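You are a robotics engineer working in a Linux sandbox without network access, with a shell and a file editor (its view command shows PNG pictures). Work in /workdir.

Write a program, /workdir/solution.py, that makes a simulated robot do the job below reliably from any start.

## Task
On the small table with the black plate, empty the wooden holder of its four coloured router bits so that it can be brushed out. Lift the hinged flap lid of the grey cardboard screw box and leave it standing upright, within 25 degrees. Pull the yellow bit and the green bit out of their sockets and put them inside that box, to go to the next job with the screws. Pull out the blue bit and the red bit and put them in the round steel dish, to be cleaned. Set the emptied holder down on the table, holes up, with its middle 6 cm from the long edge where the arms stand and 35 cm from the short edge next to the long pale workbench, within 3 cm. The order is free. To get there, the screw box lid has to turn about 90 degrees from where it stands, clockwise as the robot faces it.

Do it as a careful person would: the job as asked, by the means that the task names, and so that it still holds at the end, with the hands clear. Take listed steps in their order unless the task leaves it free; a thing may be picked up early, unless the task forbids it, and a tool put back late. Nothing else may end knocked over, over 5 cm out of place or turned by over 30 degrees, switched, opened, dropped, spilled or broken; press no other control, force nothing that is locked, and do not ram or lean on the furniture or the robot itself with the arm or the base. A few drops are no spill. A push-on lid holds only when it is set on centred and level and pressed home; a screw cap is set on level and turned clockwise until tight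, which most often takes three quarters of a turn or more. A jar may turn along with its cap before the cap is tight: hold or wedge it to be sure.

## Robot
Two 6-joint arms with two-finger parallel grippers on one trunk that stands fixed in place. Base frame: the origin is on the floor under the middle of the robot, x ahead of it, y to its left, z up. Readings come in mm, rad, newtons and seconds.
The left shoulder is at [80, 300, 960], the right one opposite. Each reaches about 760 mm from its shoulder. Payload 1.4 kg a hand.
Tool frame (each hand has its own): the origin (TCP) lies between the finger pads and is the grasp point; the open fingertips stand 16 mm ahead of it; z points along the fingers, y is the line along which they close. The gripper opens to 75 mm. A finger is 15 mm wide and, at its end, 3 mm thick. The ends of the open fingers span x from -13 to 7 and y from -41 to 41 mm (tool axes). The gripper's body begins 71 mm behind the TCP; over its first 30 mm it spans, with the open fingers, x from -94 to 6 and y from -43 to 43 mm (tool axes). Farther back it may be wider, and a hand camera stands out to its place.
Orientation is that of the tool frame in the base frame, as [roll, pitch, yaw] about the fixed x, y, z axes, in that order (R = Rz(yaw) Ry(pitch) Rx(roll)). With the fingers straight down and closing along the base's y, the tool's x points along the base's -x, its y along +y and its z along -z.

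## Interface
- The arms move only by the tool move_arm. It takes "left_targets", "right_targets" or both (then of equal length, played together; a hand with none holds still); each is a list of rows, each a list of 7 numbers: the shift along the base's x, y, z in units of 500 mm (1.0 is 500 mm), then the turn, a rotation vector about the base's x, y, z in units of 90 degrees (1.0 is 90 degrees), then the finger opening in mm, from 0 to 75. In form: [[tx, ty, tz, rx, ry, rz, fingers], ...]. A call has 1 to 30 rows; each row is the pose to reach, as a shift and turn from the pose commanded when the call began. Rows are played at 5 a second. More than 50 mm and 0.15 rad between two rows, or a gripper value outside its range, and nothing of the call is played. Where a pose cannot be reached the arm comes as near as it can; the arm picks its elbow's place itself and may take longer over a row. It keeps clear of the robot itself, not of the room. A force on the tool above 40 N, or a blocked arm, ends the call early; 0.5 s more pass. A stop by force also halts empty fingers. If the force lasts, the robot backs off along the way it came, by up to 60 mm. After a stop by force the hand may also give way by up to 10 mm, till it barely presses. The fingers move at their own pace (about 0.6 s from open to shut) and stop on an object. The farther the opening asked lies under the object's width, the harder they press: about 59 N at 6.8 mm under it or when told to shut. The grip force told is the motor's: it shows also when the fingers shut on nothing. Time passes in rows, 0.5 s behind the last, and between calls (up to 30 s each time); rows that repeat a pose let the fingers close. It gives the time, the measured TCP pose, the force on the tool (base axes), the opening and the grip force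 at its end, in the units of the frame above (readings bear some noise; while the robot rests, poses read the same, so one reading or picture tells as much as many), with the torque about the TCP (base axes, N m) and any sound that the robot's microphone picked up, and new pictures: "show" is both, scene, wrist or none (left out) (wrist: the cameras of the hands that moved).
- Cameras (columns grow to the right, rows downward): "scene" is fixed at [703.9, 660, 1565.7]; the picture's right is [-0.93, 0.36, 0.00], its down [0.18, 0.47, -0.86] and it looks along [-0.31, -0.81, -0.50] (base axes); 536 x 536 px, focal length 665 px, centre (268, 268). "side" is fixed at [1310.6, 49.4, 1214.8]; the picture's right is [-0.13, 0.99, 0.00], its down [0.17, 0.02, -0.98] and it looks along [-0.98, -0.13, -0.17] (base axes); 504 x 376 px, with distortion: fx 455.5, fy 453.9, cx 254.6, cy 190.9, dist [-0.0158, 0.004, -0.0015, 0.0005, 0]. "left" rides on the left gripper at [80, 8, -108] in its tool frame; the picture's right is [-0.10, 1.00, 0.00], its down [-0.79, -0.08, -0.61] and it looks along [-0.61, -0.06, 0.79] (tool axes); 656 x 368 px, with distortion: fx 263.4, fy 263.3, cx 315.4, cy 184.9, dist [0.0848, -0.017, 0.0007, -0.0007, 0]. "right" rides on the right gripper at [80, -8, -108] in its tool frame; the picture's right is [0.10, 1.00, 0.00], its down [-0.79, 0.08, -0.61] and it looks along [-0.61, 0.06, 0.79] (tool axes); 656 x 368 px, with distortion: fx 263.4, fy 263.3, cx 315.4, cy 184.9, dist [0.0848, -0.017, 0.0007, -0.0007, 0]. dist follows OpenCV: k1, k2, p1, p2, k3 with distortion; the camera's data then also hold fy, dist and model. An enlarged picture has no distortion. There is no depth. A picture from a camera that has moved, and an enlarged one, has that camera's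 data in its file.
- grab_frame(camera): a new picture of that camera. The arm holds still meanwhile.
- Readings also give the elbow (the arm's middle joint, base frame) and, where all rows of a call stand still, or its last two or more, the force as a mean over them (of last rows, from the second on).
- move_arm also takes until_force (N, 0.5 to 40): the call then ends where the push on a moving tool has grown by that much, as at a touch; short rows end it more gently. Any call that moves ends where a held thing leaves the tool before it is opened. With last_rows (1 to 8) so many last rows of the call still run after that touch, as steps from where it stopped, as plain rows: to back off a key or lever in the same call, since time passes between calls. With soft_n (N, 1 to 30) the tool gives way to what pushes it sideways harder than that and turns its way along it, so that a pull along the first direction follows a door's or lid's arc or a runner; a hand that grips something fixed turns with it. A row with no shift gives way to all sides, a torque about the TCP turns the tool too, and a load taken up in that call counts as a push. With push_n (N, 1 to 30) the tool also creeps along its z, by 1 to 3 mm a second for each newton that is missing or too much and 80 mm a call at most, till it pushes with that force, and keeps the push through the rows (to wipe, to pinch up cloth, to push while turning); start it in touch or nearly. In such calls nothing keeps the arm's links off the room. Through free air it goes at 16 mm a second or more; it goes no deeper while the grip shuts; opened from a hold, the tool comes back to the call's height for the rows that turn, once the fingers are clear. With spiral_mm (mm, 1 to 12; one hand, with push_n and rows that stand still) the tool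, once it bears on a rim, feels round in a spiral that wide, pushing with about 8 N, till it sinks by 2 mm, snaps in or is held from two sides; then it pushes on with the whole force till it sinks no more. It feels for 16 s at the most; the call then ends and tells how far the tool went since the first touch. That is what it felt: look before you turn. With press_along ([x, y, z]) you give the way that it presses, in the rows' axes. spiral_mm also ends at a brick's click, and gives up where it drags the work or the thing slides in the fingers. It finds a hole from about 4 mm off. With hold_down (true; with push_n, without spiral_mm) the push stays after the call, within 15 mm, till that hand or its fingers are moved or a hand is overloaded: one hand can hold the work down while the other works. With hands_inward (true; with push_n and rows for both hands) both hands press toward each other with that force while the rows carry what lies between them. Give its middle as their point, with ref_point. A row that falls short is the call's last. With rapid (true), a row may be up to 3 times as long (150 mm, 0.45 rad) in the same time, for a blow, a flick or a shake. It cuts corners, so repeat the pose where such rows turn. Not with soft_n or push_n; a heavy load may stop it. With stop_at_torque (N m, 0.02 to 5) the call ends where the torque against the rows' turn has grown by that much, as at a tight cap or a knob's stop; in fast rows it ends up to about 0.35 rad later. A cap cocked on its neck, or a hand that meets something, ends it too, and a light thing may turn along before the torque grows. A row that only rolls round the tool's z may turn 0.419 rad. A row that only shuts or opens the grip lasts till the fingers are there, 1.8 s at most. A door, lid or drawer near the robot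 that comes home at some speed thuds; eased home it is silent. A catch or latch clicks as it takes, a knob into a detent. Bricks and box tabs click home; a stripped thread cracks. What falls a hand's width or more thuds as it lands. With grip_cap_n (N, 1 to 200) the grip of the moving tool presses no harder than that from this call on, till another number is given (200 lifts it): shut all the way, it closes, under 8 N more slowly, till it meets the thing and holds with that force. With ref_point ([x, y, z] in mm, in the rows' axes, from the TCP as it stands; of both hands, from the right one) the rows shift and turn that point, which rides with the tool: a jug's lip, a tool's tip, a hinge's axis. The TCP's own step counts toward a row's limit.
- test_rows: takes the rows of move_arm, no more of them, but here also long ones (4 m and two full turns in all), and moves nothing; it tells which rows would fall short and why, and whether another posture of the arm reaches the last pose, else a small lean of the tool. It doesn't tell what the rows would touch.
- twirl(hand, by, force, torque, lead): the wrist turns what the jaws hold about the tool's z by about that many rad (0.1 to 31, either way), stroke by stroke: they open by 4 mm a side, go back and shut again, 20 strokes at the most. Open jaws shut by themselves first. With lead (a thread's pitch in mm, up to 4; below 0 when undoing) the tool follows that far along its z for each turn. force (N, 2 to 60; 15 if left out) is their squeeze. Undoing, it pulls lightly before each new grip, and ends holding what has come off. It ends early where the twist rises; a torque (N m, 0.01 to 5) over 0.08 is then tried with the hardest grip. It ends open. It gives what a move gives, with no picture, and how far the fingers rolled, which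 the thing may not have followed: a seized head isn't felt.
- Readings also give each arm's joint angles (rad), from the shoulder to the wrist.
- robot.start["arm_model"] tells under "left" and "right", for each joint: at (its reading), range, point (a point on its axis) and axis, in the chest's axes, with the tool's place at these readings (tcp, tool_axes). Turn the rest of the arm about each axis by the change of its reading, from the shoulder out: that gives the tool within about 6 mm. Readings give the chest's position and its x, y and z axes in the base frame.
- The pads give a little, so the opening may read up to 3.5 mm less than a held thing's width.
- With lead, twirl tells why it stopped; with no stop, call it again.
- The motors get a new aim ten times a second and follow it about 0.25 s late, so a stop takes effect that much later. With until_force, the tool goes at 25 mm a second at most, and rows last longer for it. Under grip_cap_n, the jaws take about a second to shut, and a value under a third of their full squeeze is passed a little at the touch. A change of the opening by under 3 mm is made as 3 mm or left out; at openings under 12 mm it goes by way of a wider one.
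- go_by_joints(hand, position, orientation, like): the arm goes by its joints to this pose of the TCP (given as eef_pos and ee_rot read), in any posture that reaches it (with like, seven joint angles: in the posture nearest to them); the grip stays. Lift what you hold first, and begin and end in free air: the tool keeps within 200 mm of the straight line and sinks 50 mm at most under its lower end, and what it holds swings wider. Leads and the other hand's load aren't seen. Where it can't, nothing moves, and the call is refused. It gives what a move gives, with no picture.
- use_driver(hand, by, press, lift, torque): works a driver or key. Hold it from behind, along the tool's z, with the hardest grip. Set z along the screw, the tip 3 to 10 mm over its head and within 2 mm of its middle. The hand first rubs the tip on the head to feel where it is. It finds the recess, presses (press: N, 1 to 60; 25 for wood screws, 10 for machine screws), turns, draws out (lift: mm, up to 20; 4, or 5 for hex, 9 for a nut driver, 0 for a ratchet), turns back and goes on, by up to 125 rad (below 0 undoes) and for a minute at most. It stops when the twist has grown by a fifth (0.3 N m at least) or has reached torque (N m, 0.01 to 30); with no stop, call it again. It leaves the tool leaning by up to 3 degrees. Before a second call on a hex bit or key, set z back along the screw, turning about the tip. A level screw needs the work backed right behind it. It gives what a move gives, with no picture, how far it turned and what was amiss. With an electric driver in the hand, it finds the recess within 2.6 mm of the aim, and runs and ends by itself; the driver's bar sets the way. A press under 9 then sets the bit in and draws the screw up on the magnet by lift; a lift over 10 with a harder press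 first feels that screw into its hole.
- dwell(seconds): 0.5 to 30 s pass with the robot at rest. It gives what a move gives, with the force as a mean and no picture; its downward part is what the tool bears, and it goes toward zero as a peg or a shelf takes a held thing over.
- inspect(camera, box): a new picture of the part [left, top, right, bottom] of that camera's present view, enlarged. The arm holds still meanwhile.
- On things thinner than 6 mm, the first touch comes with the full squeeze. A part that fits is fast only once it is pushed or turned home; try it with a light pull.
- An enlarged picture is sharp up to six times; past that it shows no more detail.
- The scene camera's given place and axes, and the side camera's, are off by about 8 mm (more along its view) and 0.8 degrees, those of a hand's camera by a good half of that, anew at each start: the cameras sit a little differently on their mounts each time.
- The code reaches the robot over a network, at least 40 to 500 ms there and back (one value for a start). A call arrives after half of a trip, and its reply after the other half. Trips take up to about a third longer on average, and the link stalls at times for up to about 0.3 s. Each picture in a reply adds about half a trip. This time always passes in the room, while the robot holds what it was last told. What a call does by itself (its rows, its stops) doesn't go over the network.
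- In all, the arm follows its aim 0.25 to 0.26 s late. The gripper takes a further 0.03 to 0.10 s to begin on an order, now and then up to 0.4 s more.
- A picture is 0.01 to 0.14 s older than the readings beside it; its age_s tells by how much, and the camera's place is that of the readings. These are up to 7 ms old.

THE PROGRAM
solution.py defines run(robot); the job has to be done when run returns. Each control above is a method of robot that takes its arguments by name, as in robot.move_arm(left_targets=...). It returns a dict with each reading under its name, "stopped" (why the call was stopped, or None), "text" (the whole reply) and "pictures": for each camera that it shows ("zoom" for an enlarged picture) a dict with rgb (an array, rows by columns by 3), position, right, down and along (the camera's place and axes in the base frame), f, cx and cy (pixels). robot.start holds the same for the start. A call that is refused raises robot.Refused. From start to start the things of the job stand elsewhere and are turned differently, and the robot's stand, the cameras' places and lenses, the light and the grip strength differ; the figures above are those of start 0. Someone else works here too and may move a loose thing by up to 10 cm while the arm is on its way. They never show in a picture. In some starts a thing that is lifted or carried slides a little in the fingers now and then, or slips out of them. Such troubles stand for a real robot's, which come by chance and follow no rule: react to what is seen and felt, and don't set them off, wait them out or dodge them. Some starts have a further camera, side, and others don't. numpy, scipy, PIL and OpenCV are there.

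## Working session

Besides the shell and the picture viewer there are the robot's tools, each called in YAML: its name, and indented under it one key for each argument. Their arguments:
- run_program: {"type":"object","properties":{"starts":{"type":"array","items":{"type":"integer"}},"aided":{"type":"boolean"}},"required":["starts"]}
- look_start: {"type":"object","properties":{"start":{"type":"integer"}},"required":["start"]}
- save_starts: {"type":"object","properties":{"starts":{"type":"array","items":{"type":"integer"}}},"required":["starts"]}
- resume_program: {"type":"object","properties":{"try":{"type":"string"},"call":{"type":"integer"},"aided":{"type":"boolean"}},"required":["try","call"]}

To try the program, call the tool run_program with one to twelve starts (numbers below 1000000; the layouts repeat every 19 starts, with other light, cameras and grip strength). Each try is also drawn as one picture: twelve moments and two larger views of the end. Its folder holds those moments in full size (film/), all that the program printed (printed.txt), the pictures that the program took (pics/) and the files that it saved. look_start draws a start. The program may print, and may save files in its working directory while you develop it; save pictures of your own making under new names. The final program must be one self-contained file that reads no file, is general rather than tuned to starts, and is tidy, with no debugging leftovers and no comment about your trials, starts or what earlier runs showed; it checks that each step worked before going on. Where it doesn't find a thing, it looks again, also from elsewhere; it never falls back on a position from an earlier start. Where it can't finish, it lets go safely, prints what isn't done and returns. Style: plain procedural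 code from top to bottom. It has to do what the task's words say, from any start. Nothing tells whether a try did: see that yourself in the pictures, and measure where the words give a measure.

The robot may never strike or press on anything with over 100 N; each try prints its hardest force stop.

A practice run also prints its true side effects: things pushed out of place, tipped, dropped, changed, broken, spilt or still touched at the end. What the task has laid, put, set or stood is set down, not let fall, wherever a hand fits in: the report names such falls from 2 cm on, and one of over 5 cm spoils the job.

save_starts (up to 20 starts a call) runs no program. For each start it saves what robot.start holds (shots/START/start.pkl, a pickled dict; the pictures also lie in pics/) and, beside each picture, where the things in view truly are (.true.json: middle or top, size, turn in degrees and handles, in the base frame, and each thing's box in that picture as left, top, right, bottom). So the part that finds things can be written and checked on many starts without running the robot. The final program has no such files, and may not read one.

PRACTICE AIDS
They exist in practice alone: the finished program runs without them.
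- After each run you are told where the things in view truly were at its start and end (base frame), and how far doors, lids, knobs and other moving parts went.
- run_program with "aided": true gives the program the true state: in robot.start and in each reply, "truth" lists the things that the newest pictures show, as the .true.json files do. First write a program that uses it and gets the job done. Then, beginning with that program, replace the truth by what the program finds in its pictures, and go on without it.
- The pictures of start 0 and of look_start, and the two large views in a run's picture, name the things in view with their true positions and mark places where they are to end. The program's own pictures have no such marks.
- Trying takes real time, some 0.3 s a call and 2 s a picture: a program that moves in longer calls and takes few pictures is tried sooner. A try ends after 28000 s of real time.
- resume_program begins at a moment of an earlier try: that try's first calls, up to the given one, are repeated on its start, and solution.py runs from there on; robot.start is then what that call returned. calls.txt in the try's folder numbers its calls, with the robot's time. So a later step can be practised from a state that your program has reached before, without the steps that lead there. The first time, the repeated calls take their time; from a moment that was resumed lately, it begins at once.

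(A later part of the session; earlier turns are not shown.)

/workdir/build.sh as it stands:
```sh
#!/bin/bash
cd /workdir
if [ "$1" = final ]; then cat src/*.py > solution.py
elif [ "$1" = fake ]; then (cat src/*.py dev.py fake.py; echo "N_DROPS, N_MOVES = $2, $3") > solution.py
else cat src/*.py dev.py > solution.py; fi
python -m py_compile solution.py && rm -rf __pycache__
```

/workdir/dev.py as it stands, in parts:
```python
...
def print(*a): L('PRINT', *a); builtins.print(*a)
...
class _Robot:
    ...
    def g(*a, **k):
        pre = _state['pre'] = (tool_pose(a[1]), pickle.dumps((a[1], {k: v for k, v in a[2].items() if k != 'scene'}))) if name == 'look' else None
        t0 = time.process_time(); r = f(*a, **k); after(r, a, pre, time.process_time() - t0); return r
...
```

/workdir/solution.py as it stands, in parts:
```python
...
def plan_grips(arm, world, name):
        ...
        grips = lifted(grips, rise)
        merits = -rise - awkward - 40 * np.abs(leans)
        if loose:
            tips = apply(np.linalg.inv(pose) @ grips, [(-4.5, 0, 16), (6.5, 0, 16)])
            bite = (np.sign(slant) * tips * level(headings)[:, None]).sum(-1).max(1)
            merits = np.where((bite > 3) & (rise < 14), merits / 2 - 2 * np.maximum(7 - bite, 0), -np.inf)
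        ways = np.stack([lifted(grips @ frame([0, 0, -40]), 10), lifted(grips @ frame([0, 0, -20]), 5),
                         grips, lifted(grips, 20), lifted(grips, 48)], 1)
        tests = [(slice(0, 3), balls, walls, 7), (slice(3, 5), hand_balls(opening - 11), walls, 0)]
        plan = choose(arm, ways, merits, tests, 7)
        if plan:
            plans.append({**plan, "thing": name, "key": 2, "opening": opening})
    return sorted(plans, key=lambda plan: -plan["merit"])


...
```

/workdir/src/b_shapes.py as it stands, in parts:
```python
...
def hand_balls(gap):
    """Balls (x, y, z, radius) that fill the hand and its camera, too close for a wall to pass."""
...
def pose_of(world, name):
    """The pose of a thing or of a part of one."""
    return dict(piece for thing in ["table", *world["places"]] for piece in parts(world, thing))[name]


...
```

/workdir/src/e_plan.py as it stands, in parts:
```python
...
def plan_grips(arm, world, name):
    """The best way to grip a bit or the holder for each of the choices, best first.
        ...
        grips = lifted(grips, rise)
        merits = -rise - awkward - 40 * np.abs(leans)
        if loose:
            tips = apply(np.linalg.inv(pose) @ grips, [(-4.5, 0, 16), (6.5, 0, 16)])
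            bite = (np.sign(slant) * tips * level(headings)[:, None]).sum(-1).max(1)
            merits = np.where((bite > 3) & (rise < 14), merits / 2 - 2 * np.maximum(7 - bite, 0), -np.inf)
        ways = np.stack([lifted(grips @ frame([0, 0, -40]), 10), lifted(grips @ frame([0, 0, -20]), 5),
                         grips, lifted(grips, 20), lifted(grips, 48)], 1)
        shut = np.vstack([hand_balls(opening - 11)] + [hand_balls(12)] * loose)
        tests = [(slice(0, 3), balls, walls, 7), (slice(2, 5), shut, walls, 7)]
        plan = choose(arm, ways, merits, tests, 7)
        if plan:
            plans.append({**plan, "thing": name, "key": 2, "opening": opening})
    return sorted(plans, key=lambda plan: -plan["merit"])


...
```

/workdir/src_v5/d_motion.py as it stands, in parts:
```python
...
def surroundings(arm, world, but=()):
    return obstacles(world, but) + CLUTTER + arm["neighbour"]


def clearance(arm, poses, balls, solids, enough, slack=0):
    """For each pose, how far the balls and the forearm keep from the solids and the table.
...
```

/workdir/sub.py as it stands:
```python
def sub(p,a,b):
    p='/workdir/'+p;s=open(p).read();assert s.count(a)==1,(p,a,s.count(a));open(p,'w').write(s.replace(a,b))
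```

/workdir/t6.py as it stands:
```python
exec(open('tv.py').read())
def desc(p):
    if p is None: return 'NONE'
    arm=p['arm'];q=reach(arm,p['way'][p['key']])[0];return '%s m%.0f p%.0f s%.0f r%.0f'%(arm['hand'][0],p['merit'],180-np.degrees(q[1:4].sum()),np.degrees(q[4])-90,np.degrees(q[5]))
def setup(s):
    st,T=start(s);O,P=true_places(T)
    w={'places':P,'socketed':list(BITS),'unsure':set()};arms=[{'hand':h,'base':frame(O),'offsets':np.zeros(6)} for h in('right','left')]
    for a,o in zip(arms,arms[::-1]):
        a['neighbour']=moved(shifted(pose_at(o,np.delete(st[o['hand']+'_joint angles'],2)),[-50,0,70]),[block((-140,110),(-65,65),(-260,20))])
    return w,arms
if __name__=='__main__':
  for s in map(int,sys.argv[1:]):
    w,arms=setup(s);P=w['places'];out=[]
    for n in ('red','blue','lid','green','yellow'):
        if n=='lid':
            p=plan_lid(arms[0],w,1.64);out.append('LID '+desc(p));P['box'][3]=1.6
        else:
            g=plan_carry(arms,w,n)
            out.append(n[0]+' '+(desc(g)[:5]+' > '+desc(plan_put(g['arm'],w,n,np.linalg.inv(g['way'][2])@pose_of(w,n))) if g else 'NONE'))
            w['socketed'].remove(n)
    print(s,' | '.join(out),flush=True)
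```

```bash
cd /workdir && python - <<'EOF'
from sub import sub
sub('src/e_plan.py','''        shut = np.vstack([hand_balls(opening - 11)] + [hand_balls(12)] * loose)
        tests = [(slice(0, 3), balls, walls, 7), (slice(2, 5), shut, walls, 7)]
''','''        tests = [(slice(0, 3), balls, walls, 7), (slice(3, 5), hand_balls(opening - 11), walls, 0)]
        tests += [([2], hand_balls(gap), walls, 7) for gap in (opening - 11, 12) if loose]
''')
EOF
cat > t44.py <<'EOF'
exec(open('t6.py').read().split("if __name__")[0])
for s in (0,2,3,6,9,10):
    w,arms=setup(s)
    for n in ('red','blue','green','yellow'):
        out=[]
        for p in plan_grips(arms[0],w,n):
            walls=surroundings(arms[0],w,[n]);g=np.linalg.inv(p['way'][2])@pose_of(w,n)
            out.append('s%.0f m%.0f c%.1f/%.1f'%(np.degrees(np.arccos(-g[2,2])),p['merit'],clearance(arms[0],p['way'][2:3],hand_balls(p['opening']),walls,20,7)[0],clearance(arms[0],p['way'][2:3],hand_balls(p['opening']-11),walls,20,7)[0]))
        print(s,n,out);w['socketed'].remove(n)
EOF
python t44.py | tr -d "'" | head -12
```

```text
0 red [s25 m-1 c6.7/4.9, s45 m-2 c6.3/2.5, s35 m-3 c7.2/4.2, s55 m-3 c5.7/8.3, s65 m-3 c5.6/8.3, s15 m-11 c6.5/6.6]
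0 blue [s25 m-1 c10.3/8.6, s35 m-1 c8.4/7.0, s45 m-2 c10.7/8.6, s55 m-2 c8.7/6.0, s15 m-4 c6.8/6.9, s65 m-5 c4.7/-0.0]
0 green [s25 m-1 c7.7/8.5, s35 m-1 c8.9/9.2, s45 m-2 c7.7/8.0, s55 m-2 c6.9/7.1, s65 m-2 c6.4/6.6, s15 m-3 c6.2/7.6]
0 yellow [s15 m-3 c5.1/5.1, s55 m-4 c5.1/5.1, s25 m-5 c4.5/4.5, s45 m-5 c4.5/4.5, s35 m-6 c4.3/4.3, s65 m-7 c4.3/4.3]
2 red [s45 m-2 c6.3/2.5, s35 m-5 c4.9/3.3, s65 m-6 c4.4/8.0, s55 m-6 c4.3/0.6, s25 m-14 c5.0/3.9]
2 blue [s35 m-1 c8.4/7.0, s45 m-2 c7.5/5.2, s25 m-2 c6.1/6.2, s55 m-2 c10.8/7.5, s65 m-4 c5.2/4.9]
2 green [s25 m-1 c7.7/8.5, s35 m-1 c8.9/9.2, s45 m-2 c10.5/9.6, s55 m-2 c8.2/7.9, s65 m-2 c7.7/7.4, s15 m-8 c4.6/9.8]
2 yellow [s55 m-4 c5.1/5.1, s25 m-5 c4.5/4.5, s45 m-5 c4.5/4.5, s35 m-6 c4.3/4.3, s65 m-7 c4.3/4.3, s15 m-9 c5.1/5.1]
3 red [s45 m-2 c6.3/2.5, s35 m-5 c4.9/3.3, s65 m-6 c4.4/8.0, s55 m-6 c4.3/0.6, s25 m-14 c5.0/3.9]
3 blue [s35 m-1 c8.4/7.0, s45 m-2 c7.5/5.2, s25 m-2 c6.1/6.2, s55 m-2 c10.8/7.5, s65 m-4 c5.2/4.9]
3 green [s25 m-1 c7.7/8.5, s35 m-1 c8.9/9.2, s45 m-2 c10.5/9.6, s55 m-2 c8.2/7.9, s65 m-2 c7.7/7.4, s15 m-8 c4.6/9.8]
3 yellow [s55 m-4 c5.1/5.1, s25 m-5 c4.5/4.5, s45 m-5 c4.5/4.5, s35 m-6 c4.3/4.3, s65 m-7 c4.3/4.3, s15 m-9 c5.1/5.1]
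```

```bash
cd /workdir && ./build.sh && python -m pyflakes solution.py 2>&1 | head; awk 'length>110' src/*.py | wc -l; awk 'length>120' src/*.py | wc -l
```

```text
python3.13: No module named pyflakes
18
1
```

run_program:
  starts: [58,60,65,66,71,72,57,59,61,62]
  aided: true

```text
start 58: the program ran to its end; ended at 301 s after 160 calls; force stops 0; side effects: none; picture: runs/020_start58/film.png
truly, at the start (base frame, mm): screw box lid middle [737.0, -249.0, 945.0], turned to -0.0 degrees (shut 0.0, open 150.0); cove router bit middle [489.0, -221.0, 914.0], turned -50.0 degrees; screw box middle [736.0, -241.0, 912.0], turned -171.0 degrees; flush trim router bit middle [489.0, -253.0, 922.0], turned -30.0 degrees; dovetail router bit middle [489.0, -189.0, 915.0], turned -70.0 degrees; steel parts dish middle [565.0, 20.0, 901.0], turned -40.0 degrees; straight router bit middle [489.0, -157.0, 918.0], turned -90.0 degrees; router bit holder middle [489.0, -205.0, 895.0], turned -90.0 degrees; router table front edge top [400.0, 0.0, 880.0], turned -90.0 degrees; front left corner plate screw middle [488.0, 145.0, 873.0], slid to -0.0 (shut 0.0, open 8.0); front left middle plate screw middle [488.0, 49.0, 873.0], slid to -0.0 (shut 0.0, open 8.0); front right middle plate screw middle [487.0, -47.0, 873.0], slid to -0.0 (shut 0.0, open 8.0); left side plate screw middle [599.0, 145.0, 873.0], slid to -0.0 (shut 0.0, open 8.0); thick pine board middle [540.0, -660.0, 897.0], turned -87.0 degrees; back left corner plate screw middle [711.0, 144.0, 876.0], slid to 3.0 (shut 0.0, open 8.0); cream driver bit middle [707.0, 133.0, 909.0], turned to -0.0 degrees (shut 0.0, open 360.0)
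truly, at the end (base frame, mm): screw box lid middle [745.0, -300.0, 993.0], turned to 90.9 degrees (shut 0.0, open 150.0); cove router bit middle [728.0, -241.0, 903.0], turned -105.0 degrees; screw box middle [736.0, -241.0, 912.0], turned -171.0 degrees; flush trim router bit middle [729.0, -205.0, 901.0], turned -98.0 degrees; dovetail router bit middle [632.0, -14.0, 892.0], turned 5.0 degrees; steel parts dish middle [620.0, -24.0, 901.0], turned -36.0 degrees; straight router bit middle [654.0, -19.0, 892.0], turned 5.0 degrees; router bit holder middle [420.0, -2.0, 895.0], turned -75.0 degrees; router table front edge top [400.0, 0.0, 880.0], turned -90.0 degrees; front left corner plate screw middle [488.0, 145.0, 873.0], slid to -0.0 (shut 0.0, open 8.0); front left middle plate screw middle [488.0, 49.0, 873.0], slid to -0.0 (shut 0.0, open 8.0); right side plate screw middle [600.0, -143.0, 873.0], slid to -0.0 (shut 0.0, open 8.0); left side plate screw middle [599.0, 145.0, 873.0], slid to -0.0 (shut 0.0, open 8.0)
truly, parts that move: screw box lid turns from 0 (shut) to 150 (open) degrees: -0 at the start, -0 to 90.9 on the way, 90.9 at the end; front left corner plate screw slides from 0 (shut) to 8 (open) mm: -0 at the start, -0 to -0 on the way, -0 at the end; front left middle plate screw slides from 0 (shut) to 8 (open) mm: -0 at the start, -0 to -0 on the way, -0 at the end; front right middle plate screw slides from 0 (shut) to 8 (open) mm: -0 at the start, -0 to -0 on the way, -0 at the end; left side plate screw slides from 0 (shut) to 8 (open) mm: -0 at the start, -0 to -0 on the way, -0 at the end; back left corner plate screw slides from 0 (shut) to 8 (open) mm: 3 at the start, 3 to 3 on the way, 3 at the end; cream driver bit turns from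 0 (shut) to 360 (open) degrees: -0 at the start, -0 to -0 on the way, -0 at the end; right side plate screw slides from 0 (shut) to 8 (open) mm: -0 at the start, -0 to -0 on the way, -0 at the end
all done

start 60: the program ran to its end; ended at 249 s after 131 calls; force stops 0; side effects: none; picture: runs/020_start60/film.png
truly, at the start (base frame, mm): screw box lid middle [620.0, -191.0, 945.0], turned to -0.0 degrees (shut 0.0, open 150.0); cove router bit middle [489.0, -121.0, 914.0], turned -50.0 degrees; screw box middle [628.0, -195.0, 912.0], turned 64.0 degrees; flush trim router bit middle [489.0, -153.0, 922.0], turned -30.0 degrees; dovetail router bit middle [489.0, -89.0, 915.0], turned -70.0 degrees; steel parts dish middle [564.0, 124.0, 901.0], turned -42.0 degrees; straight router bit middle [489.0, -57.0, 918.0], turned -90.0 degrees; router bit holder middle [489.0, -105.0, 895.0], turned -90.0 degrees; router table front edge top [400.0, 100.0, 880.0], turned -90.0 degrees; front left corner plate screw middle [488.0, 245.0, 873.0], slid to -0.0 (shut 0.0, open 8.0); thick pine board middle [540.0, -560.0, 897.0], turned -87.0 degrees; front right middle plate screw middle [487.0, 53.0, 873.0], slid to -0.0 (shut 0.0, open 8.0); pencil middle [635.0, -600.0, 884.0], turned -86.0 degrees; cream driver bit middle [707.0, 233.0, 909.0], turned to -0.0 degrees (shut 0.0, open 360.0); grey rag middle [767.0, -517.0, 908.0], its own corners [[732.0, -454.0, 885.0], [831.0, -526.0, 887.0], [672.0, -630.0, 915.0], [804.0, -493.0, 944.0]], 20% lying open
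truly, at the end (base frame, mm): screw box lid middle [574.0, -169.0, 993.0], turned to 91.4 degrees (shut 0.0, open 150.0); cove router bit middle [653.0, -183.0, 911.0], turned 42.0 degrees; screw box middle [628.0, -195.0, 912.0], turned 64.0 degrees; flush trim router bit middle [647.0, -194.0, 901.0], turned -126.0 degrees; dovetail router bit middle [589.0, 133.0, 892.0], turned -9.0 degrees; steel parts dish middle [564.0, 124.0, 901.0], turned -42.0 degrees; straight router bit middle [573.0, 93.0, 892.0], turned 96.0 degrees; router bit holder middle [420.0, 104.0, 895.0], turned -110.0 degrees; router table front edge top [400.0, 100.0, 880.0], turned -90.0 degrees; front left corner plate screw middle [488.0, 245.0, 873.0], slid to -0.0 (shut 0.0, open 8.0); front right corner plate screw middle [487.0, -43.0, 873.0], slid to -0.0 (shut 0.0, open 8.0); thick pine board middle [540.0, -560.0, 897.0], turned -87.0 degrees; front right middle plate screw middle [487.0, 53.0, 873.0], slid to -0.0 (shut 0.0, open 8.0); right side plate screw middle [600.0, -43.0, 873.0], slid to -0.0 (shut 0.0, open 8.0); pencil middle [635.0, -600.0, 884.0], turned -86.0 degrees
truly, parts that move: screw box lid turns from 0 (shut) to 150 (open) degrees: -0 at the start, -0 to 91.4 on the way, 91.4 at the end; front left corner plate screw slides from 0 (shut) to 8 (open) mm: -0 at the start, -0 to -0 on the way, -0 at the end; front right middle plate screw slides from 0 (shut) to 8 (open) mm: -0 at the start, -0 to -0 on the way, -0 at the end; cream driver bit turns from 0 (shut) to 360 (open) degrees: -0 at the start, -0 to -0 on the way, -0 at the end; left side plate screw slides from 0 (shut) to 8 (open) mm: -0 at the start, -0 to -0 on the way, -0 at the end; right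 side plate screw slides from 0 (shut) to 8 (open) mm: -0 at the start, -0 to -0 on the way, -0 at the end; back right corner plate screw slides from 0 (shut) to 8 (open) mm: -0 at the start, -0 to -0 on the way, -0 at the end; cream driver trigger slides from 0 (shut) to 8 (open) mm: -0 at the start, -0 to -0 on the way, -0 at the end
all done

start 65: the program ran to its end; ended at 286 s after 158 calls; force stops 0; side effects: none; picture: runs/020_start65/film.png
truly, at the start (base frame, mm): screw box lid middle [745.0, -195.0, 945.0], turned to -0.0 degrees (shut 0.0, open 150.0); cove router bit middle [489.0, -121.0, 914.0], turned -50.0 degrees; screw box middle [739.0, -189.0, 912.0], turned -135.0 degrees; flush trim router bit middle [489.0, -153.0, 922.0], turned -30.0 degrees; dovetail router bit middle [489.0, -89.0, 915.0], turned -70.0 degrees; steel parts dish middle [639.0, 76.0, 901.0], turned -163.0 degrees; straight router bit middle [489.0, -57.0, 918.0], turned -90.0 degrees; router bit holder middle [489.0, -105.0, 895.0], turned -90.0 degrees; router table front edge top [400.0, 100.0, 880.0], turned -90.0 degrees; thick pine board middle [540.0, -560.0, 897.0], turned -87.0 degrees; front right middle plate screw middle [487.0, 53.0, 873.0], slid to -0.0 (shut 0.0, open 8.0); pencil middle [635.0, -600.0, 884.0], turned -86.0 degrees; cream driver bit middle [707.0, 233.0, 909.0], turned to -0.0 degrees (shut 0.0, open 360.0); grey rag middle [767.0, -517.0, 908.0], its own corners [[732.0, -454.0, 885.0], [831.0, -526.0, 887.0], [672.0, -630.0, 915.0], [804.0, -493.0, 944.0]], 20% lying open
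truly, at the end (base frame, mm): screw box lid middle [781.0, -231.0, 993.0], turned to 91.4 degrees (shut 0.0, open 150.0); cove router bit middle [715.0, -181.0, 913.0], turned 49.0 degrees; screw box middle [739.0, -189.0, 912.0], turned -135.0 degrees; flush trim router bit middle [721.0, -184.0, 901.0], turned -95.0 degrees; dovetail router bit middle [629.0, 94.0, 892.0], turned 87.0 degrees; steel parts dish middle [639.0, 76.0, 901.0], turned -163.0 degrees; straight router bit middle [671.0, 75.0, 892.0], turned -159.0 degrees; router bit holder middle [418.0, 98.0, 895.0], turned -110.0 degrees; router table front edge top [400.0, 100.0, 880.0], turned -90.0 degrees; front right corner plate screw middle [487.0, -43.0, 873.0], slid to -0.0 (shut 0.0, open 8.0); thick pine board middle [540.0, -560.0, 897.0], turned -87.0 degrees; front right middle plate screw middle [487.0, 53.0, 873.0], slid to -0.0 (shut 0.0, open 8.0); left side plate screw middle [599.0, 245.0, 873.0], slid to -0.0 (shut 0.0, open 8.0); right side plate screw middle [600.0, -43.0, 873.0], slid to -0.0 (shut 0.0, open 8.0); pencil middle [635.0, -600.0, 884.0], turned -86.0 degrees
truly, parts that move: screw box lid turns from 0 (shut) to 150 (open) degrees: -0 at the start, -0 to 91.4 on the way, 91.4 at the end; front right middle plate screw slides from 0 (shut) to 8 (open) mm: -0 at the start, -0 to -0 on the way, -0 at the end; cream driver bit turns from 0 (shut) to 360 (open) degrees: -0 at the start, -0 to -0 on the way, -0 at the end; front left corner plate screw slides from 0 (shut) to 8 (open) mm: -0 at the start, -0 to -0 on the way, -0 at the end; front left middle plate screw slides from 0 (shut) to 8 (open) mm: -0 at the start, -0 to -0 on the way, -0 at the end; left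 side plate screw slides from 0 (shut) to 8 (open) mm: -0 at the start, -0 to -0 on the way, -0 at the end; right side plate screw slides from 0 (shut) to 8 (open) mm: -0 at the start, -0 to -0 on the way, -0 at the end; back right corner plate screw slides from 0 (shut) to 8 (open) mm: -0 at the start, -0 to -0 on the way, -0 at the end
all done

start 66: the program ran to its end; ended at 226 s after 140 calls; force stops 0; side effects: none; picture: runs/020_start66/film.png
truly, at the start (base frame, mm): screw box lid middle [749.0, -279.0, 945.0], turned to -0.0 degrees (shut 0.0, open 150.0); cove router bit middle [539.0, -221.0, 914.0], turned -50.0 degrees; screw box middle [741.0, -276.0, 912.0], turned -112.0 degrees; flush trim router bit middle [539.0, -253.0, 922.0], turned -30.0 degrees; dovetail router bit middle [539.0, -189.0, 915.0], turned -70.0 degrees; steel parts dish middle [615.0, -37.0, 901.0], turned -12.0 degrees; straight router bit middle [539.0, -157.0, 918.0], turned -90.0 degrees; router bit holder middle [539.0, -205.0, 895.0], turned -90.0 degrees; router table front edge top [450.0, 0.0, 880.0], turned -90.0 degrees
truly, at the end (base frame, mm): screw box lid middle [796.0, -298.0, 993.0], turned to 91.3 degrees (shut 0.0, open 150.0); cove router bit middle [748.0, -270.0, 912.0], turned 164.0 degrees; screw box middle [741.0, -276.0, 912.0], turned -112.0 degrees; flush trim router bit middle [740.0, -261.0, 900.0], turned 42.0 degrees; dovetail router bit middle [630.0, -31.0, 892.0], turned 43.0 degrees; steel parts dish middle [616.0, -37.0, 901.0], turned -12.0 degrees; straight router bit middle [643.0, -19.0, 892.0], turned 34.0 degrees; router bit holder middle [469.0, -2.0, 895.0], turned -85.0 degrees; router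 table front edge top [450.0, 0.0, 880.0], turned -90.0 degrees; right side plate screw middle [650.0, -143.0, 873.0], slid to -0.0 (shut 0.0, open 8.0)
truly, parts that move: screw box lid turns from 0 (shut) to 150 (open) degrees: -0 at the start, -0 to 91.3 on the way, 91.3 at the end; front left middle plate screw slides from 0 (shut) to 8 (open) mm: -0 at the start, -0 to -0 on the way, -0 at the end; right side plate screw slides from 0 (shut) to 8 (open) mm: -0 at the start, -0 to -0 on the way, -0 at the end; cream driver bit turns from 0 (shut) to 360 (open) degrees: -0 at the start, -0 to -0 on the way, -0 at the end; front right middle plate screw slides from 0 (shut) to 8 (open) mm: -0 at the start, -0 to -0 on the way, -0 at the end; cream driver trigger slides from 0 (shut) to 8 (open) mm: -0 at the start, -0 to -0 on the way, -0 at the end; cream driver direction switch slides from -4 (shut) to 4 (open) mm: -4 at the start, -4 to -4 on the way, -4 at the end; back left middle plate screw slides from 0 (shut) to 8 (open) mm: -0 at the start, -0 to -0 on the way, -0 at the end
all done

start 71: the program ran to its end; ended at 234 s after 141 calls; force stops 0; side effects: none; picture: runs/020_start71/film.png
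truly, at the start (base frame, mm): screw box lid middle [653.0, -146.0, 945.0], turned to -0.0 degrees (shut 0.0, open 150.0); cove router bit middle [489.0, -121.0, 914.0], turned -50.0 degrees; screw box middle [653.0, -137.0, 912.0], turned 179.0 degrees; flush trim router bit middle [489.0, -153.0, 922.0], turned -30.0 degrees; dovetail router bit middle [489.0, -89.0, 915.0], turned -70.0 degrees; steel parts dish middle [560.0, 135.0, 901.0], turned 41.0 degrees; straight router bit middle [489.0, -57.0, 918.0], turned -90.0 degrees; router bit holder middle [489.0, -105.0, 895.0], turned -90.0 degrees; router table front edge top [400.0, 100.0, 880.0], turned -90.0 degrees; front left corner plate screw middle [488.0, 245.0, 873.0], slid to -0.0 (shut 0.0, open 8.0); front right middle plate screw middle [487.0, 53.0, 873.0], slid to -0.0 (shut 0.0, open 8.0); thick pine board middle [540.0, -560.0, 897.0], turned -87.0 degrees; pencil middle [635.0, -600.0, 884.0], turned -86.0 degrees; cream driver bit middle [707.0, 233.0, 909.0], turned to -0.0 degrees (shut 0.0, open 360.0); back left corner plate screw middle [711.0, 244.0, 876.0], slid to 3.0 (shut 0.0, open 8.0); back right corner plate screw middle [712.0, -43.0, 873.0], slid to -0.0 (shut 0.0, open 8.0)
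truly, at the end (base frame, mm): screw box lid middle [654.0, -196.0, 993.0], turned to 90.9 degrees (shut 0.0, open 150.0); cove router bit middle [652.0, -119.0, 906.0], turned -69.0 degrees; screw box middle [655.0, -137.0, 912.0], turned 179.0 degrees; flush trim router bit middle [662.0, -140.0, 901.0], turned -48.0 degrees; dovetail router bit middle [597.0, 151.0, 897.0], turned 20.0 degrees; steel parts dish middle [560.0, 135.0, 901.0], turned 41.0 degrees; straight router bit middle [566.0, 135.0, 892.0], turned -87.0 degrees; router bit holder middle [418.0, 102.0, 895.0], turned -90.0 degrees; router table front edge top [400.0, 100.0, 880.0], turned -90.0 degrees; front left corner plate screw middle [488.0, 245.0, 873.0], slid to -0.0 (shut 0.0, open 8.0); front right corner plate screw middle [487.0, -43.0, 873.0], slid to -0.0 (shut 0.0, open 8.0); thick pine board middle [540.0, -560.0, 897.0], turned -87.0 degrees; front right middle plate screw middle [487.0, 53.0, 873.0], slid to -0.0 (shut 0.0, open 8.0); right side plate screw middle [600.0, -43.0, 873.0], slid to -0.0 (shut 0.0, open 8.0); pencil middle [635.0, -600.0, 884.0], turned -86.0 degrees
truly, parts that move: screw box lid turns from 0 (shut) to 150 (open) degrees: -0 at the start, -0 to 90.9 on the way, 90.9 at the end; front left corner plate screw slides from 0 (shut) to 8 (open) mm: -0 at the start, -0 to -0 on the way, -0 at the end; front right middle plate screw slides from 0 (shut) to 8 (open) mm: -0 at the start, -0 to -0 on the way, -0 at the end; cream driver bit turns from 0 (shut) to 360 (open) degrees: -0 at the start, -0 to -0 on the way, -0 at the end; back left corner plate screw slides from 0 (shut) to 8 (open) mm: 3 at the start, 3 to 3 on the way, 3 at the end; back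 right corner plate screw slides from 0 (shut) to 8 (open) mm: -0 at the start, -0 to -0 on the way, -0 at the end; front left middle plate screw slides from 0 (shut) to 8 (open) mm: -0 at the start, -0 to -0 on the way, -0 at the end; left side plate screw slides from 0 (shut) to 8 (open) mm: -0 at the start, -0 to -0 on the way, -0 at the end
all done

start 72: the program ran to its end; ended at 259 s after 131 calls; force stops 0; side effects: none; picture: runs/020_start72/film.png
truly, at the start (base frame, mm): screw box lid middle [676.0, -180.0, 945.0], turned to -0.0 degrees (shut 0.0, open 150.0); cove router bit middle [489.0, -121.0, 914.0], turned -50.0 degrees; screw box middle [683.0, -185.0, 912.0], turned 52.0 degrees; flush trim router bit middle [489.0, -153.0, 922.0], turned -30.0 degrees; dovetail router bit middle [489.0, -89.0, 915.0], turned -70.0 degrees; steel parts dish middle [604.0, 24.0, 901.0], turned 88.0 degrees; straight router bit middle [489.0, -57.0, 918.0], turned -90.0 degrees; router bit holder middle [489.0, -105.0, 895.0], turned -90.0 degrees; router table front edge top [400.0, 100.0, 880.0], turned -90.0 degrees; thick pine board middle [540.0, -560.0, 897.0], turned -87.0 degrees; front right middle plate screw middle [487.0, 53.0, 873.0], slid to -0.0 (shut 0.0, open 8.0); cream driver bit middle [707.0, 233.0, 909.0], turned to -0.0 degrees (shut 0.0, open 360.0); grey rag middle [767.0, -517.0, 908.0], its own corners [[732.0, -454.0, 885.0], [831.0, -526.0, 887.0], [672.0, -630.0, 915.0], [804.0, -493.0, 944.0]], 20% lying open
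truly, at the end (base frame, mm): screw box lid middle [636.0, -148.0, 993.0], turned to 91.6 degrees (shut 0.0, open 150.0); cove router bit middle [696.0, -190.0, 911.0], turned -93.0 degrees; screw box middle [683.0, -185.0, 912.0], turned 52.0 degrees; flush trim router bit middle [704.0, -185.0, 901.0], turned 25.0 degrees; dovetail router bit middle [638.0, 44.0, 896.0], turned -150.0 degrees; steel parts dish middle [605.0, 24.0, 901.0], turned 88.0 degrees; straight router bit middle [612.0, 28.0, 892.0], turned -13.0 degrees; router bit holder middle [418.0, 98.0, 895.0], turned -105.0 degrees; router table front edge top [400.0, 100.0, 880.0], turned -90.0 degrees; front right corner plate screw middle [487.0, -43.0, 873.0], slid to -0.0 (shut 0.0, open 8.0); thick pine board middle [540.0, -560.0, 897.0], turned -87.0 degrees; front right middle plate screw middle [487.0, 53.0, 873.0], slid to -0.0 (shut 0.0, open 8.0); right side plate screw middle [600.0, -43.0, 873.0], slid to -0.0 (shut 0.0, open 8.0)
truly, parts that move: screw box lid turns from 0 (shut) to 150 (open) degrees: -0 at the start, -0 to 91.6 on the way, 91.6 at the end; front right middle plate screw slides from 0 (shut) to 8 (open) mm: -0 at the start, -0 to -0 on the way, -0 at the end; cream driver bit turns from 0 (shut) to 360 (open) degrees: -0 at the start, -0 to -0 on the way, -0 at the end; front left middle plate screw slides from 0 (shut) to 8 (open) mm: -0 at the start, -0 to -0 on the way, -0 at the end; left side plate screw slides from 0 (shut) to 8 (open) mm: -0 at the start, -0 to -0 on the way, -0 at the end; right side plate screw slides from 0 (shut) to 8 (open) mm: -0 at the start, -0 to -0 on the way, -0 at the end; back right corner plate screw slides from 0 (shut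) to 8 (open) mm: -0 at the start, -0 to -0 on the way, -0 at the end; cream driver trigger slides from 0 (shut) to 8 (open) mm: -0 at the start, -0 to -0 on the way, -0 at the end
all done

start 57: the program ran to its end; ended at 211 s after 123 calls; force stops 0; side effects: none; picture: runs/020_start57/film.png
truly, at the start (base frame, mm): screw box lid middle [599.0, -313.0, 945.0], turned to -0.0 degrees (shut 0.0, open 150.0); cove router bit middle [489.0, -221.0, 914.0], turned -50.0 degrees; screw box middle [598.0, -305.0, 912.0], turned -177.0 degrees; flush trim router bit middle [489.0, -253.0, 922.0], turned -30.0 degrees; dovetail router bit middle [489.0, -189.0, 915.0], turned -70.0 degrees; steel parts dish middle [625.0, -65.0, 901.0], turned 136.0 degrees; straight router bit middle [489.0, -157.0, 918.0], turned -90.0 degrees; router bit holder middle [489.0, -205.0, 895.0], turned -90.0 degrees; router table front edge top [400.0, 0.0, 880.0], turned -90.0 degrees; front right middle plate screw middle [487.0, -47.0, 873.0], slid to -0.0 (shut 0.0, open 8.0); front left middle plate screw middle [488.0, 49.0, 873.0], slid to -0.0 (shut 0.0, open 8.0); thick pine board middle [540.0, -660.0, 897.0], turned -87.0 degrees; cream driver bit middle [707.0, 133.0, 909.0], turned to -0.0 degrees (shut 0.0, open 360.0)
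truly, at the end (base frame, mm): screw box lid middle [602.0, -367.0, 993.0], turned to 94.0 degrees (shut 0.0, open 150.0); cove router bit middle [599.0, -308.0, 905.0], turned -16.0 degrees; screw box middle [598.0, -305.0, 912.0], turned -177.0 degrees; flush trim router bit middle [624.0, -291.0, 901.0], turned 11.0 degrees; dovetail router bit middle [631.0, -53.0, 892.0], turned 163.0 degrees; steel parts dish middle [625.0, -65.0, 901.0], turned 136.0 degrees; straight router bit middle [655.0, -71.0, 892.0], turned -13.0 degrees; router bit holder middle [417.0, 0.0, 895.0], turned -70.0 degrees; router table front edge top [400.0, 0.0, 880.0], turned -90.0 degrees; front left middle plate screw middle [488.0, 49.0, 873.0], slid to -0.0 (shut 0.0, open 8.0); right side plate screw middle [600.0, -143.0, 873.0], slid to -0.0 (shut 0.0, open 8.0)
truly, parts that move: screw box lid turns from 0 (shut) to 150 (open) degrees: -0 at the start, -0 to 94 on the way, 94 at the end; front right middle plate screw slides from 0 (shut) to 8 (open) mm: -0 at the start, -0 to -0 on the way, -0 at the end; front left middle plate screw slides from 0 (shut) to 8 (open) mm: -0 at the start, -0 to -0 on the way, -0 at the end; cream driver bit turns from 0 (shut) to 360 (open) degrees: -0 at the start, -0 to -0 on the way, -0 at the end; front left corner plate screw slides from 0 (shut) to 8 (open) mm: -0 at the start, -0 to -0 on the way, -0 at the end; right side plate screw slides from 0 (shut) to 8 (open) mm: -0 at the start, -0 to -0 on the way, -0 at the end; left side plate screw slides from 0 (shut) to 8 (open) mm: -0 at the start, -0 to -0 on the way, -0 at the end; back right corner plate screw slides from 0 (shut) to 8 (open) mm: -0 at the start, -0 to -0 on the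 way, -0 at the end
all done

start 59: the program ran to its end; ended at 239 s after 130 calls; force stops 0; side effects: none; picture: runs/020_start59/film.png
truly, at the start (base frame, mm): screw box lid middle [647.0, -206.0, 945.0], turned to -0.0 degrees (shut 0.0, open 150.0); cove router bit middle [489.0, -121.0, 914.0], turned -50.0 degrees; screw box middle [640.0, -202.0, 912.0], turned -120.0 degrees; flush trim router bit middle [489.0, -153.0, 922.0], turned -30.0 degrees; dovetail router bit middle [489.0, -89.0, 915.0], turned -70.0 degrees; steel parts dish middle [628.0, 36.0, 901.0], turned 2.0 degrees; straight router bit middle [489.0, -57.0, 918.0], turned -90.0 degrees; router bit holder middle [489.0, -105.0, 895.0], turned -90.0 degrees; router table front edge top [400.0, 100.0, 880.0], turned -90.0 degrees; thick pine board middle [540.0, -560.0, 897.0], turned -87.0 degrees; front right middle plate screw middle [487.0, 53.0, 873.0], slid to -0.0 (shut 0.0, open 8.0); cream driver bit middle [707.0, 233.0, 909.0], turned to -0.0 degrees (shut 0.0, open 360.0); grey rag middle [767.0, -517.0, 908.0], its own corners [[732.0, -454.0, 885.0], [831.0, -526.0, 887.0], [672.0, -630.0, 915.0], [804.0, -493.0, 944.0]], 20% lying open
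truly, at the end (base frame, mm): screw box lid middle [692.0, -232.0, 993.0], turned to 92.3 degrees (shut 0.0, open 150.0); cove router bit middle [632.0, -219.0, 904.0], turned 38.0 degrees; screw box middle [640.0, -202.0, 912.0], turned -120.0 degrees; flush trim router bit middle [641.0, -195.0, 901.0], turned -120.0 degrees; dovetail router bit middle [645.0, 5.0, 892.0], turned 107.0 degrees; steel parts dish middle [628.0, 37.0, 901.0], turned 2.0 degrees; straight router bit middle [639.0, 59.0, 892.0], turned 79.0 degrees; router bit holder middle [419.0, 97.0, 895.0], turned -110.0 degrees; router table front edge top [400.0, 100.0, 880.0], turned -90.0 degrees; front right corner plate screw middle [487.0, -43.0, 873.0], slid to -0.0 (shut 0.0, open 8.0); thick pine board middle [540.0, -560.0, 897.0], turned -87.0 degrees; front right middle plate screw middle [487.0, 53.0, 873.0], slid to -0.0 (shut 0.0, open 8.0)
truly, parts that move: screw box lid turns from 0 (shut) to 150 (open) degrees: -0 at the start, -0 to 92.3 on the way, 92.3 at the end; front right middle plate screw slides from 0 (shut) to 8 (open) mm: -0 at the start, -0 to -0 on the way, -0 at the end; cream driver bit turns from 0 (shut) to 360 (open) degrees: -0 at the start, -0 to -0 on the way, -0 at the end; back right corner plate screw slides from 0 (shut) to 8 (open) mm: -0 at the start, -0 to -0 on the way, -0 at the end; back left middle plate screw slides from 0 (shut) to 8 (open) mm: -0 at the start, -0 to -0 on the way, -0 at the end; right side plate screw slides from 0 (shut) to 8 (open) mm: -0 at the start, -0 to -0 on the way, -0 at the end; cream driver trigger slides from 0 (shut) to 8 (open) mm: -0 at the start, -0 to -0 on the way, -0 at the end; cream driver direction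 switch slides from -4 (shut) to 4 (open) mm: -4 at the start, -4 to -4 on the way, -4 at the end
all done

start 61: the program ran to its end; ended at 211 s after 126 calls; force stops 0; side effects: none; picture: runs/020_start61/film.png
truly, at the start (base frame, mm): screw box lid middle [688.0, -133.0, 945.0], turned to -0.0 degrees (shut 0.0, open 150.0); cove router bit middle [489.0, -121.0, 914.0], turned -50.0 degrees; screw box middle [680.0, -136.0, 912.0], turned -71.0 degrees; flush trim router bit middle [489.0, -153.0, 922.0], turned -30.0 degrees; dovetail router bit middle [489.0, -89.0, 915.0], turned -70.0 degrees; steel parts dish middle [650.0, 3.0, 901.0], turned 88.0 degrees; straight router bit middle [489.0, -57.0, 918.0], turned -90.0 degrees; router bit holder middle [489.0, -105.0, 895.0], turned -90.0 degrees; router table front edge top [400.0, 100.0, 880.0], turned -90.0 degrees; thick pine board middle [540.0, -560.0, 897.0], turned -87.0 degrees; front right middle plate screw middle [487.0, 53.0, 873.0], slid to -0.0 (shut 0.0, open 8.0); pencil middle [635.0, -600.0, 884.0], turned -86.0 degrees; cream driver bit middle [707.0, 233.0, 909.0], turned to -0.0 degrees (shut 0.0, open 360.0); grey rag middle [767.0, -517.0, 908.0], its own corners [[732.0, -454.0, 885.0], [831.0, -526.0, 887.0], [672.0, -630.0, 915.0], [804.0, -493.0, 944.0]], 20% lying open
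truly, at the end (base frame, mm): screw box lid middle [736.0, -116.0, 993.0], turned to 90.9 degrees (shut 0.0, open 150.0); cove router bit middle [683.0, -128.0, 912.0], turned 158.0 degrees; screw box middle [680.0, -136.0, 912.0], turned -71.0 degrees; flush trim router bit middle [676.0, -126.0, 900.0], turned 82.0 degrees; dovetail router bit middle [654.0, 26.0, 892.0], turned -53.0 degrees; steel parts dish middle [650.0, 3.0, 901.0], turned 88.0 degrees; straight router bit middle [682.0, -13.0, 892.0], turned -40.0 degrees; router bit holder middle [419.0, 97.0, 895.0], turned -109.0 degrees; router table front edge top [400.0, 100.0, 880.0], turned -90.0 degrees; front right corner plate screw middle [487.0, -43.0, 873.0], slid to -0.0 (shut 0.0, open 8.0); thick pine board middle [540.0, -560.0, 897.0], turned -87.0 degrees; front right middle plate screw middle [487.0, 53.0, 873.0], slid to -0.0 (shut 0.0, open 8.0); pencil middle [635.0, -600.0, 884.0], turned -86.0 degrees
truly, parts that move: screw box lid turns from 0 (shut) to 150 (open) degrees: -0 at the start, -0 to 90.9 on the way, 90.9 at the end; front right middle plate screw slides from 0 (shut) to 8 (open) mm: -0 at the start, -0 to -0 on the way, -0 at the end; cream driver bit turns from 0 (shut) to 360 (open) degrees: -0 at the start, -0 to -0 on the way, -0 at the end; back right corner plate screw slides from 0 (shut) to 8 (open) mm: -0 at the start, -0 to -0 on the way, -0 at the end; right side plate screw slides from 0 (shut) to 8 (open) mm: -0 at the start, -0 to -0 on the way, -0 at the end; back left corner plate screw slides from 0 (shut) to 8 (open) mm: 3 at the start, 3 to 3 on the way, 3 at the end; cream driver trigger slides from 0 (shut) to 8 (open) mm: -0 at the start,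 -0 to -0 on the way, -0 at the end; cream driver direction switch slides from -4 (shut) to 4 (open) mm: -4 at the start, -4 to -4 on the way, -4 at the end
all done

start 62: the program ran to its end; ended at 223 s after 132 calls; force stops 0; side effects: none; picture: runs/020_start62/film.png
truly, at the start (base frame, mm): screw box lid middle [636.0, -183.0, 945.0], turned to -0.0 degrees (shut 0.0, open 150.0); cove router bit middle [489.0, -121.0, 914.0], turned -50.0 degrees; screw box middle [628.0, -185.0, 912.0], turned -76.0 degrees; flush trim router bit middle [489.0, -153.0, 922.0], turned -30.0 degrees; dovetail router bit middle [489.0, -89.0, 915.0], turned -70.0 degrees; steel parts dish middle [626.0, 74.0, 901.0], turned 28.0 degrees; straight router bit middle [489.0, -57.0, 918.0], turned -90.0 degrees; router bit holder middle [489.0, -105.0, 895.0], turned -90.0 degrees; router table front edge top [400.0, 100.0, 880.0], turned -90.0 degrees; front left corner plate screw middle [488.0, 245.0, 873.0], slid to -0.0 (shut 0.0, open 8.0); thick pine board middle [540.0, -560.0, 897.0], turned -87.0 degrees; cream driver bit middle [707.0, 233.0, 909.0], turned to -0.0 degrees (shut 0.0, open 360.0); grey rag middle [767.0, -517.0, 908.0], its own corners [[732.0, -454.0, 885.0], [831.0, -526.0, 887.0], [672.0, -630.0, 915.0], [804.0, -493.0, 944.0]], 20% lying open
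truly, at the end (base frame, mm): screw box lid middle [688.0, -170.0, 993.0], turned to 93.5 degrees (shut 0.0, open 150.0); cove router bit middle [632.0, -175.0, 912.0], turned 116.0 degrees; screw box middle [628.0, -185.0, 912.0], turned -76.0 degrees; flush trim router bit middle [624.0, -174.0, 900.0], turned 76.0 degrees; dovetail router bit middle [619.0, 104.0, 892.0], turned 94.0 degrees; steel parts dish middle [626.0, 74.0, 901.0], turned 28.0 degrees; straight router bit middle [649.0, 50.0, 892.0], turned -49.0 degrees; router bit holder middle [420.0, 98.0, 895.0], turned -110.0 degrees; router table front edge top [400.0, 100.0, 880.0], turned -90.0 degrees; front right corner plate screw middle [487.0, -43.0, 873.0], slid to -0.0 (shut 0.0, open 8.0); thick pine board middle [540.0, -560.0, 897.0], turned -87.0 degrees; front right middle plate screw middle [487.0, 53.0, 873.0], slid to -0.0 (shut 0.0, open 8.0); right side plate screw middle [600.0, -43.0, 873.0], slid to -0.0 (shut 0.0, open 8.0)
truly, parts that move: screw box lid turns from 0 (shut) to 150 (open) degrees: -0 at the start, -0 to 93.5 on the way, 93.5 at the end; front left corner plate screw slides from 0 (shut) to 8 (open) mm: -0 at the start, -0 to -0 on the way, -0 at the end; cream driver bit turns from 0 (shut) to 360 (open) degrees: -0 at the start, -0 to -0 on the way, -0 at the end; front left middle plate screw slides from 0 (shut) to 8 (open) mm: -0 at the start, -0 to -0 on the way, -0 at the end; left side plate screw slides from 0 (shut) to 8 (open) mm: -0 at the start, -0 to -0 on the way, -0 at the end; front right middle plate screw slides from 0 (shut) to 8 (open) mm: -0 at the start, -0 to -0 on the way, -0 at the end; right side plate screw slides from 0 (shut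) to 8 (open) mm: -0 at the start, -0 to -0 on the way, -0 at the end; cream driver trigger slides from 0 (shut) to 8 (open) mm: -0 at the start, -0 to -0 on the way, -0 at the end
all done
```

```bash
cd /workdir && python ev.py 020 500; grep -n 'truth dish' runs/020_start58/log.txt | sed -E 's/ +/ /g' | head -5
```

```text
020_start57 #110 find_grip holder [-0. -0. 9.] [ 0. 0. -0.]
020_start58 #27 ?dish; #29 ?dish; #29 find_in dish f263 True; #119 find_in yellow f263 False; #121 find_in yellow f263 False; #124 find_in yellow f263 False; #126 find_in yellow f263 False; #128 find_in yellow f263 False; #130 find_in yellow f263 False; #132 find_in yellow f263 False; #134 find_in yellow f726 True
020_start59 #95 find_grip yellow [12.3 0.1 8.7] [ 0. 0. -0.]
020_start60 #68 lookFAIL
020_start61 #25 find_grip red [8.5 0. 8.5] [ 0. 0. -0.]
020_start62 
020_start65 #27 find_grip red [18.1 -0.1 8.5] [ 0. 0. -0.]; #42 ?box; #98 find_in green f263 False; #100 find_in green f263 False; #102 find_in green f263 False; #104 find_in green f263 False; #106 find_in green f263 False; #108 find_in green f263 False; #110 find_in green f263 False; #112 find_in green f603 True
020_start66 #17 ?box; #23 ?box
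020_start71 
020_start72 #70 lookFAIL
15: 27.3 #15 truth dish [259. 326. 21.] yaw -37.0 tilt 0 now None
54: 72.7 #40 truth dish [260. 326. 21.] yaw -36.0 tilt 0 now None
```

```bash
cd /workdir && sed -n 1,60p runs/020_start58/log.txt | sed -E 's/ +/ /g' | cut -c1-210 | grep -v -E 'truth (red|blue|green|yellow)'
```

```text
 0.0 #2 find_in dish f726 True dish [-0.1 0.7 -0. ] 0s
 0.0 #4 find_in holder f726 True dish [-0.1 0.7 -0. ] holder [0.6 0.5 0.2] 2s
 0.0 #6 find_in box f726 True dish [-0.1 0.7 -0. ] holder [0.6 0.5 0.2] box [ 0.6 -0.1 98.7 -0.4] 2s
 0.0 #6 mount [ 81.2 -11.2 -111.4] 0.89
 9.0 #7 follow right [-100.6 47.3 67. ] err [-0.8 0.9 1.2] gap 75.0 F [0.6, -1.0, -2.1]
 9.0 #7 mount [ 81.1 10.7 -111. ] 0.84
 10.7 #8 follow left [-103.6 646.8 67.2] err [-1.6 -0. 1.8] gap 75.0 F [-0.1, 0.5, -1.9]
 14.6 #9 travel right [ 82.6 162.9 167.5] err [-0.7 0.8 -3.1] gap 75.0 F [6.2, -0.3, 2.6]
 14.6 #10 look right at [ 80.4 165.3 175.4] surprise [-2.2 2.4 7.9] [ 0.6 0.6 -0.9] bdht ?dish 0.73: t0.85/114 d0.65/34 h0.68/102 b0.62/44 dish [ 0.4 -0.2 -0. ] holder [ 0.8 0.2 -0. ] box [ 1.6 0.2 99.1 0.1]
 17.5 #11 travel right [253.6 74.8 183.1] err [ 3. -1.6 2.3] gap 75.0 F [-10.6, 2.2, -4.5]
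 17.5 #12 look right at [252.2 76.4 182.7] surprise [-1.4 1.6 -0.4] [0.5 0.1 0.4] blt ?dish 0.72: t0.68/51 b0.75/143 dish [ 0.4 -0.2 -0. ] holder [ 0.8 0.2 -0. ] box [ 0.6 0.9 98.7 -0.8]
 20.7 #13 travel right [107.2 282.1 179.4] err [-0.7 0.1 -1.5] gap 75.0 F [2.7, 0.3, 0.8]
 20.7 #14 look right at [109.3 281.1 179.3] surprise [ 2.1 -1. -0.1] [-0.8 0. -0.5] dht 0.75: t0.78/156 d0.77/84 h0.63/29 dish [-0.1 -0.7 -0. ] holder [1. 0.6 0.1] box [ 0.6 0.9 98.7 -0.8]
 20.7 #14 plan_taking right red -3.4 p13 s64 r75 2s
 27.3 #15 truth dish [259. 326. 21.] yaw -37.0 tilt 0 now None
 27.3 #15 travel right [107.9 216.8 85.5] err [-1.2 0. -1.7] gap 75.0 F [-5.3, -9.2, -2.1]
 27.3 #16 look right at [108.1 217.4 83.6] surprise [ 0.2 0.6 -1.9] [ 0.5 0. -0.4] bht 0.60: t0.64/61 d0.17/22 h0.61/120 b0.68/109 || 0.63: t0.60/67 h0.61/120 b0.68/109 || 0.55: t0.51/99 d0.21/22 b0.68/108 || 0
 30.6 #17 set_fingers right [108.7 217.2 84.5] err [-0.6 -0.2 -0.8] gap 26.9 F [-2.4, -4.3, -1.9]
 31.6 #18 travel right [103.5 222.3 81.2] err [-0.2 -0.8 -0.2] gap 26.9 F [-4.1, -8.4, -1.7]
 31.6 #18 settle right [103.5 222.3 81.2] err [-0.2 -0.8 -0.2] gap 26.9 F [-4.1, -8.4, -1.7]
 31.6 #19 look right at [102.2 221.9 80.6] surprise [-1.2 -0.4 -0.6] [0. 0. 0.1] bht 0.61: t0.64/61 d0.25/24 h0.60/119 b0.70/109 || 0.63: t0.60/69 h0.60/119 b0.70/109 || 0.56: t0.51/101 d0.27/24 b0.69/109 || 0.
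 31.6 #19 approach right red -3.4 p12 s64 r76
 35.2 #20 follow right [128.1 193.3 53.4] err [ 0.9 -2.2 -1.1] gap 26.9 F [3.6, 6.1, 0.3]
 36.3 #21 settle right [126.3 196. 54.5] err [-0.8 0.5 -0.1] gap 26.9 F [1.0, -0.7, -2.0]
 37.9 #22 set_fingers right [127. 196.8 56. ] err [-0.2 1.3 1.4] gap 15.1 F [1.0, -1.1, -1.1]
 39.9 #23 follow right [126.1 194.7 101.2] err [-1.1 -0.8 -1.4] gap 15.0 F [-0.1, -0.5, -3.9]
 39.9 #24 look right at [126.5 197.1 100.6] surprise [ 0.4 2.4 -0.6] [-0. 0.2 -0.1] bhlt 0.64: t0.63/56 h0.63/92 b0.66/119 dish [-54.1 43.3 -0. ] holder [ 0.7 0.5 -0.1] box [ 2.2 -1. 97.9 -0. ]
 49.5 #26 travel right [166.9 332. 92.8] err [-2.4 -2. -9.7] gap 15.0 F [4.6, 4.2, -0.3]
 49.5 #27 look right at [164.9 332.3 91.2] surprise [-2. 0.3 -1.6] [-0.2 0.3 0.5] t ?dish 0.58: t0.76/117 d0.28/63 || 0.74: t0.76/117 dish [-54.1 43.3 -0. ] holder [ 0.7 0.5 -0.1] box [ 2.2 -1. 97.9 -0. ]
 51.9 #28 travel right [150.4 312.7 157.3] err [-0.6 0.5 -1.8] gap 15.0 F [-5.4, -4.2, -6.0]
 51.9 #29 look right at [151.7 312.7 157.1] surprise [ 1.3 -0.1 -0.2] [ 0.1 -0.1 -0. ] t ?dish 0.55: t0.74/139 d0.24/76 || 0.72: t0.74/139 dish [-54.1 43.3 -0. ] holder [ 0.7 0.5 -0.1] box [ 2.2 -1. 97.9 -0. ]
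 51.9 #29 find_in dish f263 True dish [-0.4 0. -0. ] holder [ 0.7 0.5 -0.1] box [ 2.2 -1. 97.9 -0. ] 0s
 54.8 #30 travel right [158.2 305.2 139.5] err [-1.3 0.6 -2.6] gap 15.0 F [7.7, 8.2, 1.6]
 54.8 #31 look right at [157.7 304.7 139.3] surprise [-0.5 -0.6 -0.2] [-0.1 -0. 0.3] dht 0.72: t0.72/118 d0.75/74 h0.72/31 dish [-0.8 -0.4 -0. ] holder [ 0.6 0.8 -0. ] box [ 2.2 -1. 97.9 -0. ]
 64.7 #33 travel right [242.2 310.5 110.5] err [ 1.6 -0.7 4.9] gap 15.0 F [-8.2, -3.0, -2.6]
 64.7 #34 look right at [239.3 311.3 111.1] surprise [-2.9 0.9 0.7] [-0.2 0.1 -0. ] bdt 0.73: t0.81/72 d0.70/56 b0.65/25 dish [-1.7 0.3 -0. ] holder [ 0.6 0.8 -0. ] box [ 0.8 -0.4 98.5 -0. ]
 66.4 #35 travel right [259.7 313.5 82.9] err [ 0. -3.4 -2.8] gap 15.0 F [-5.9, -1.2, -0.1]
 68.4 #37 settle right [260. 317.2 83.5] err [ 0.4 0.3 -2.3] gap 15.0 F [-1.6, -1.5, -2.5]
 68.4 #38 look right at [259.8 316.8 83.8] surprise [-0.2 -0.4 0.4] [ 0.1 0. -0. ] dt 0.71: t0.78/52 d0.68/59 dish [-1.9 0.6 -0. ] holder [ 0.6 0.8 -0. ] box [ 0.8 -0.4 98.5 -0. ]
 68.4 #38 approach right dish -4.3 p43 s7 r80
 71.3 #39 follow right [259.1 318.3 40. ] err [-0.3 1. 1.2] gap 15.0 F [2.4, 0.0, 2.9]
 72.7 #40 truth dish [260. 326. 21.] yaw -36.0 tilt 0 now None
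 72.7 #40 set_fingers right [259.1 316.9 37.9] err [-0.3 -0.4 -0.8] gap 28.1 F [0.6, -0.3, 1.2]
 74.7 #41 follow right [260.3 317.5 89.3] err [0.9 0.2 3.5] gap 28.1 F [-7.0, -3.1, -3.6]
 74.7 #42 look right at [259.9 316.4 89. ] surprise [-0.4 -1.1 -0.3] [-0.1 0.1 -0.2] dt 0.70: t0.75/57 d0.70/62 dish [-2.3 0.8 -0. ] holder [ 0.6 0.8 -0. ] box [ 0.8 -0.4 98.5 -0. ]
 74.7 #42 in_goal red True
 74.7 #42 plan_taking right blue -1.8 p9 s-55 r-81 2s
```

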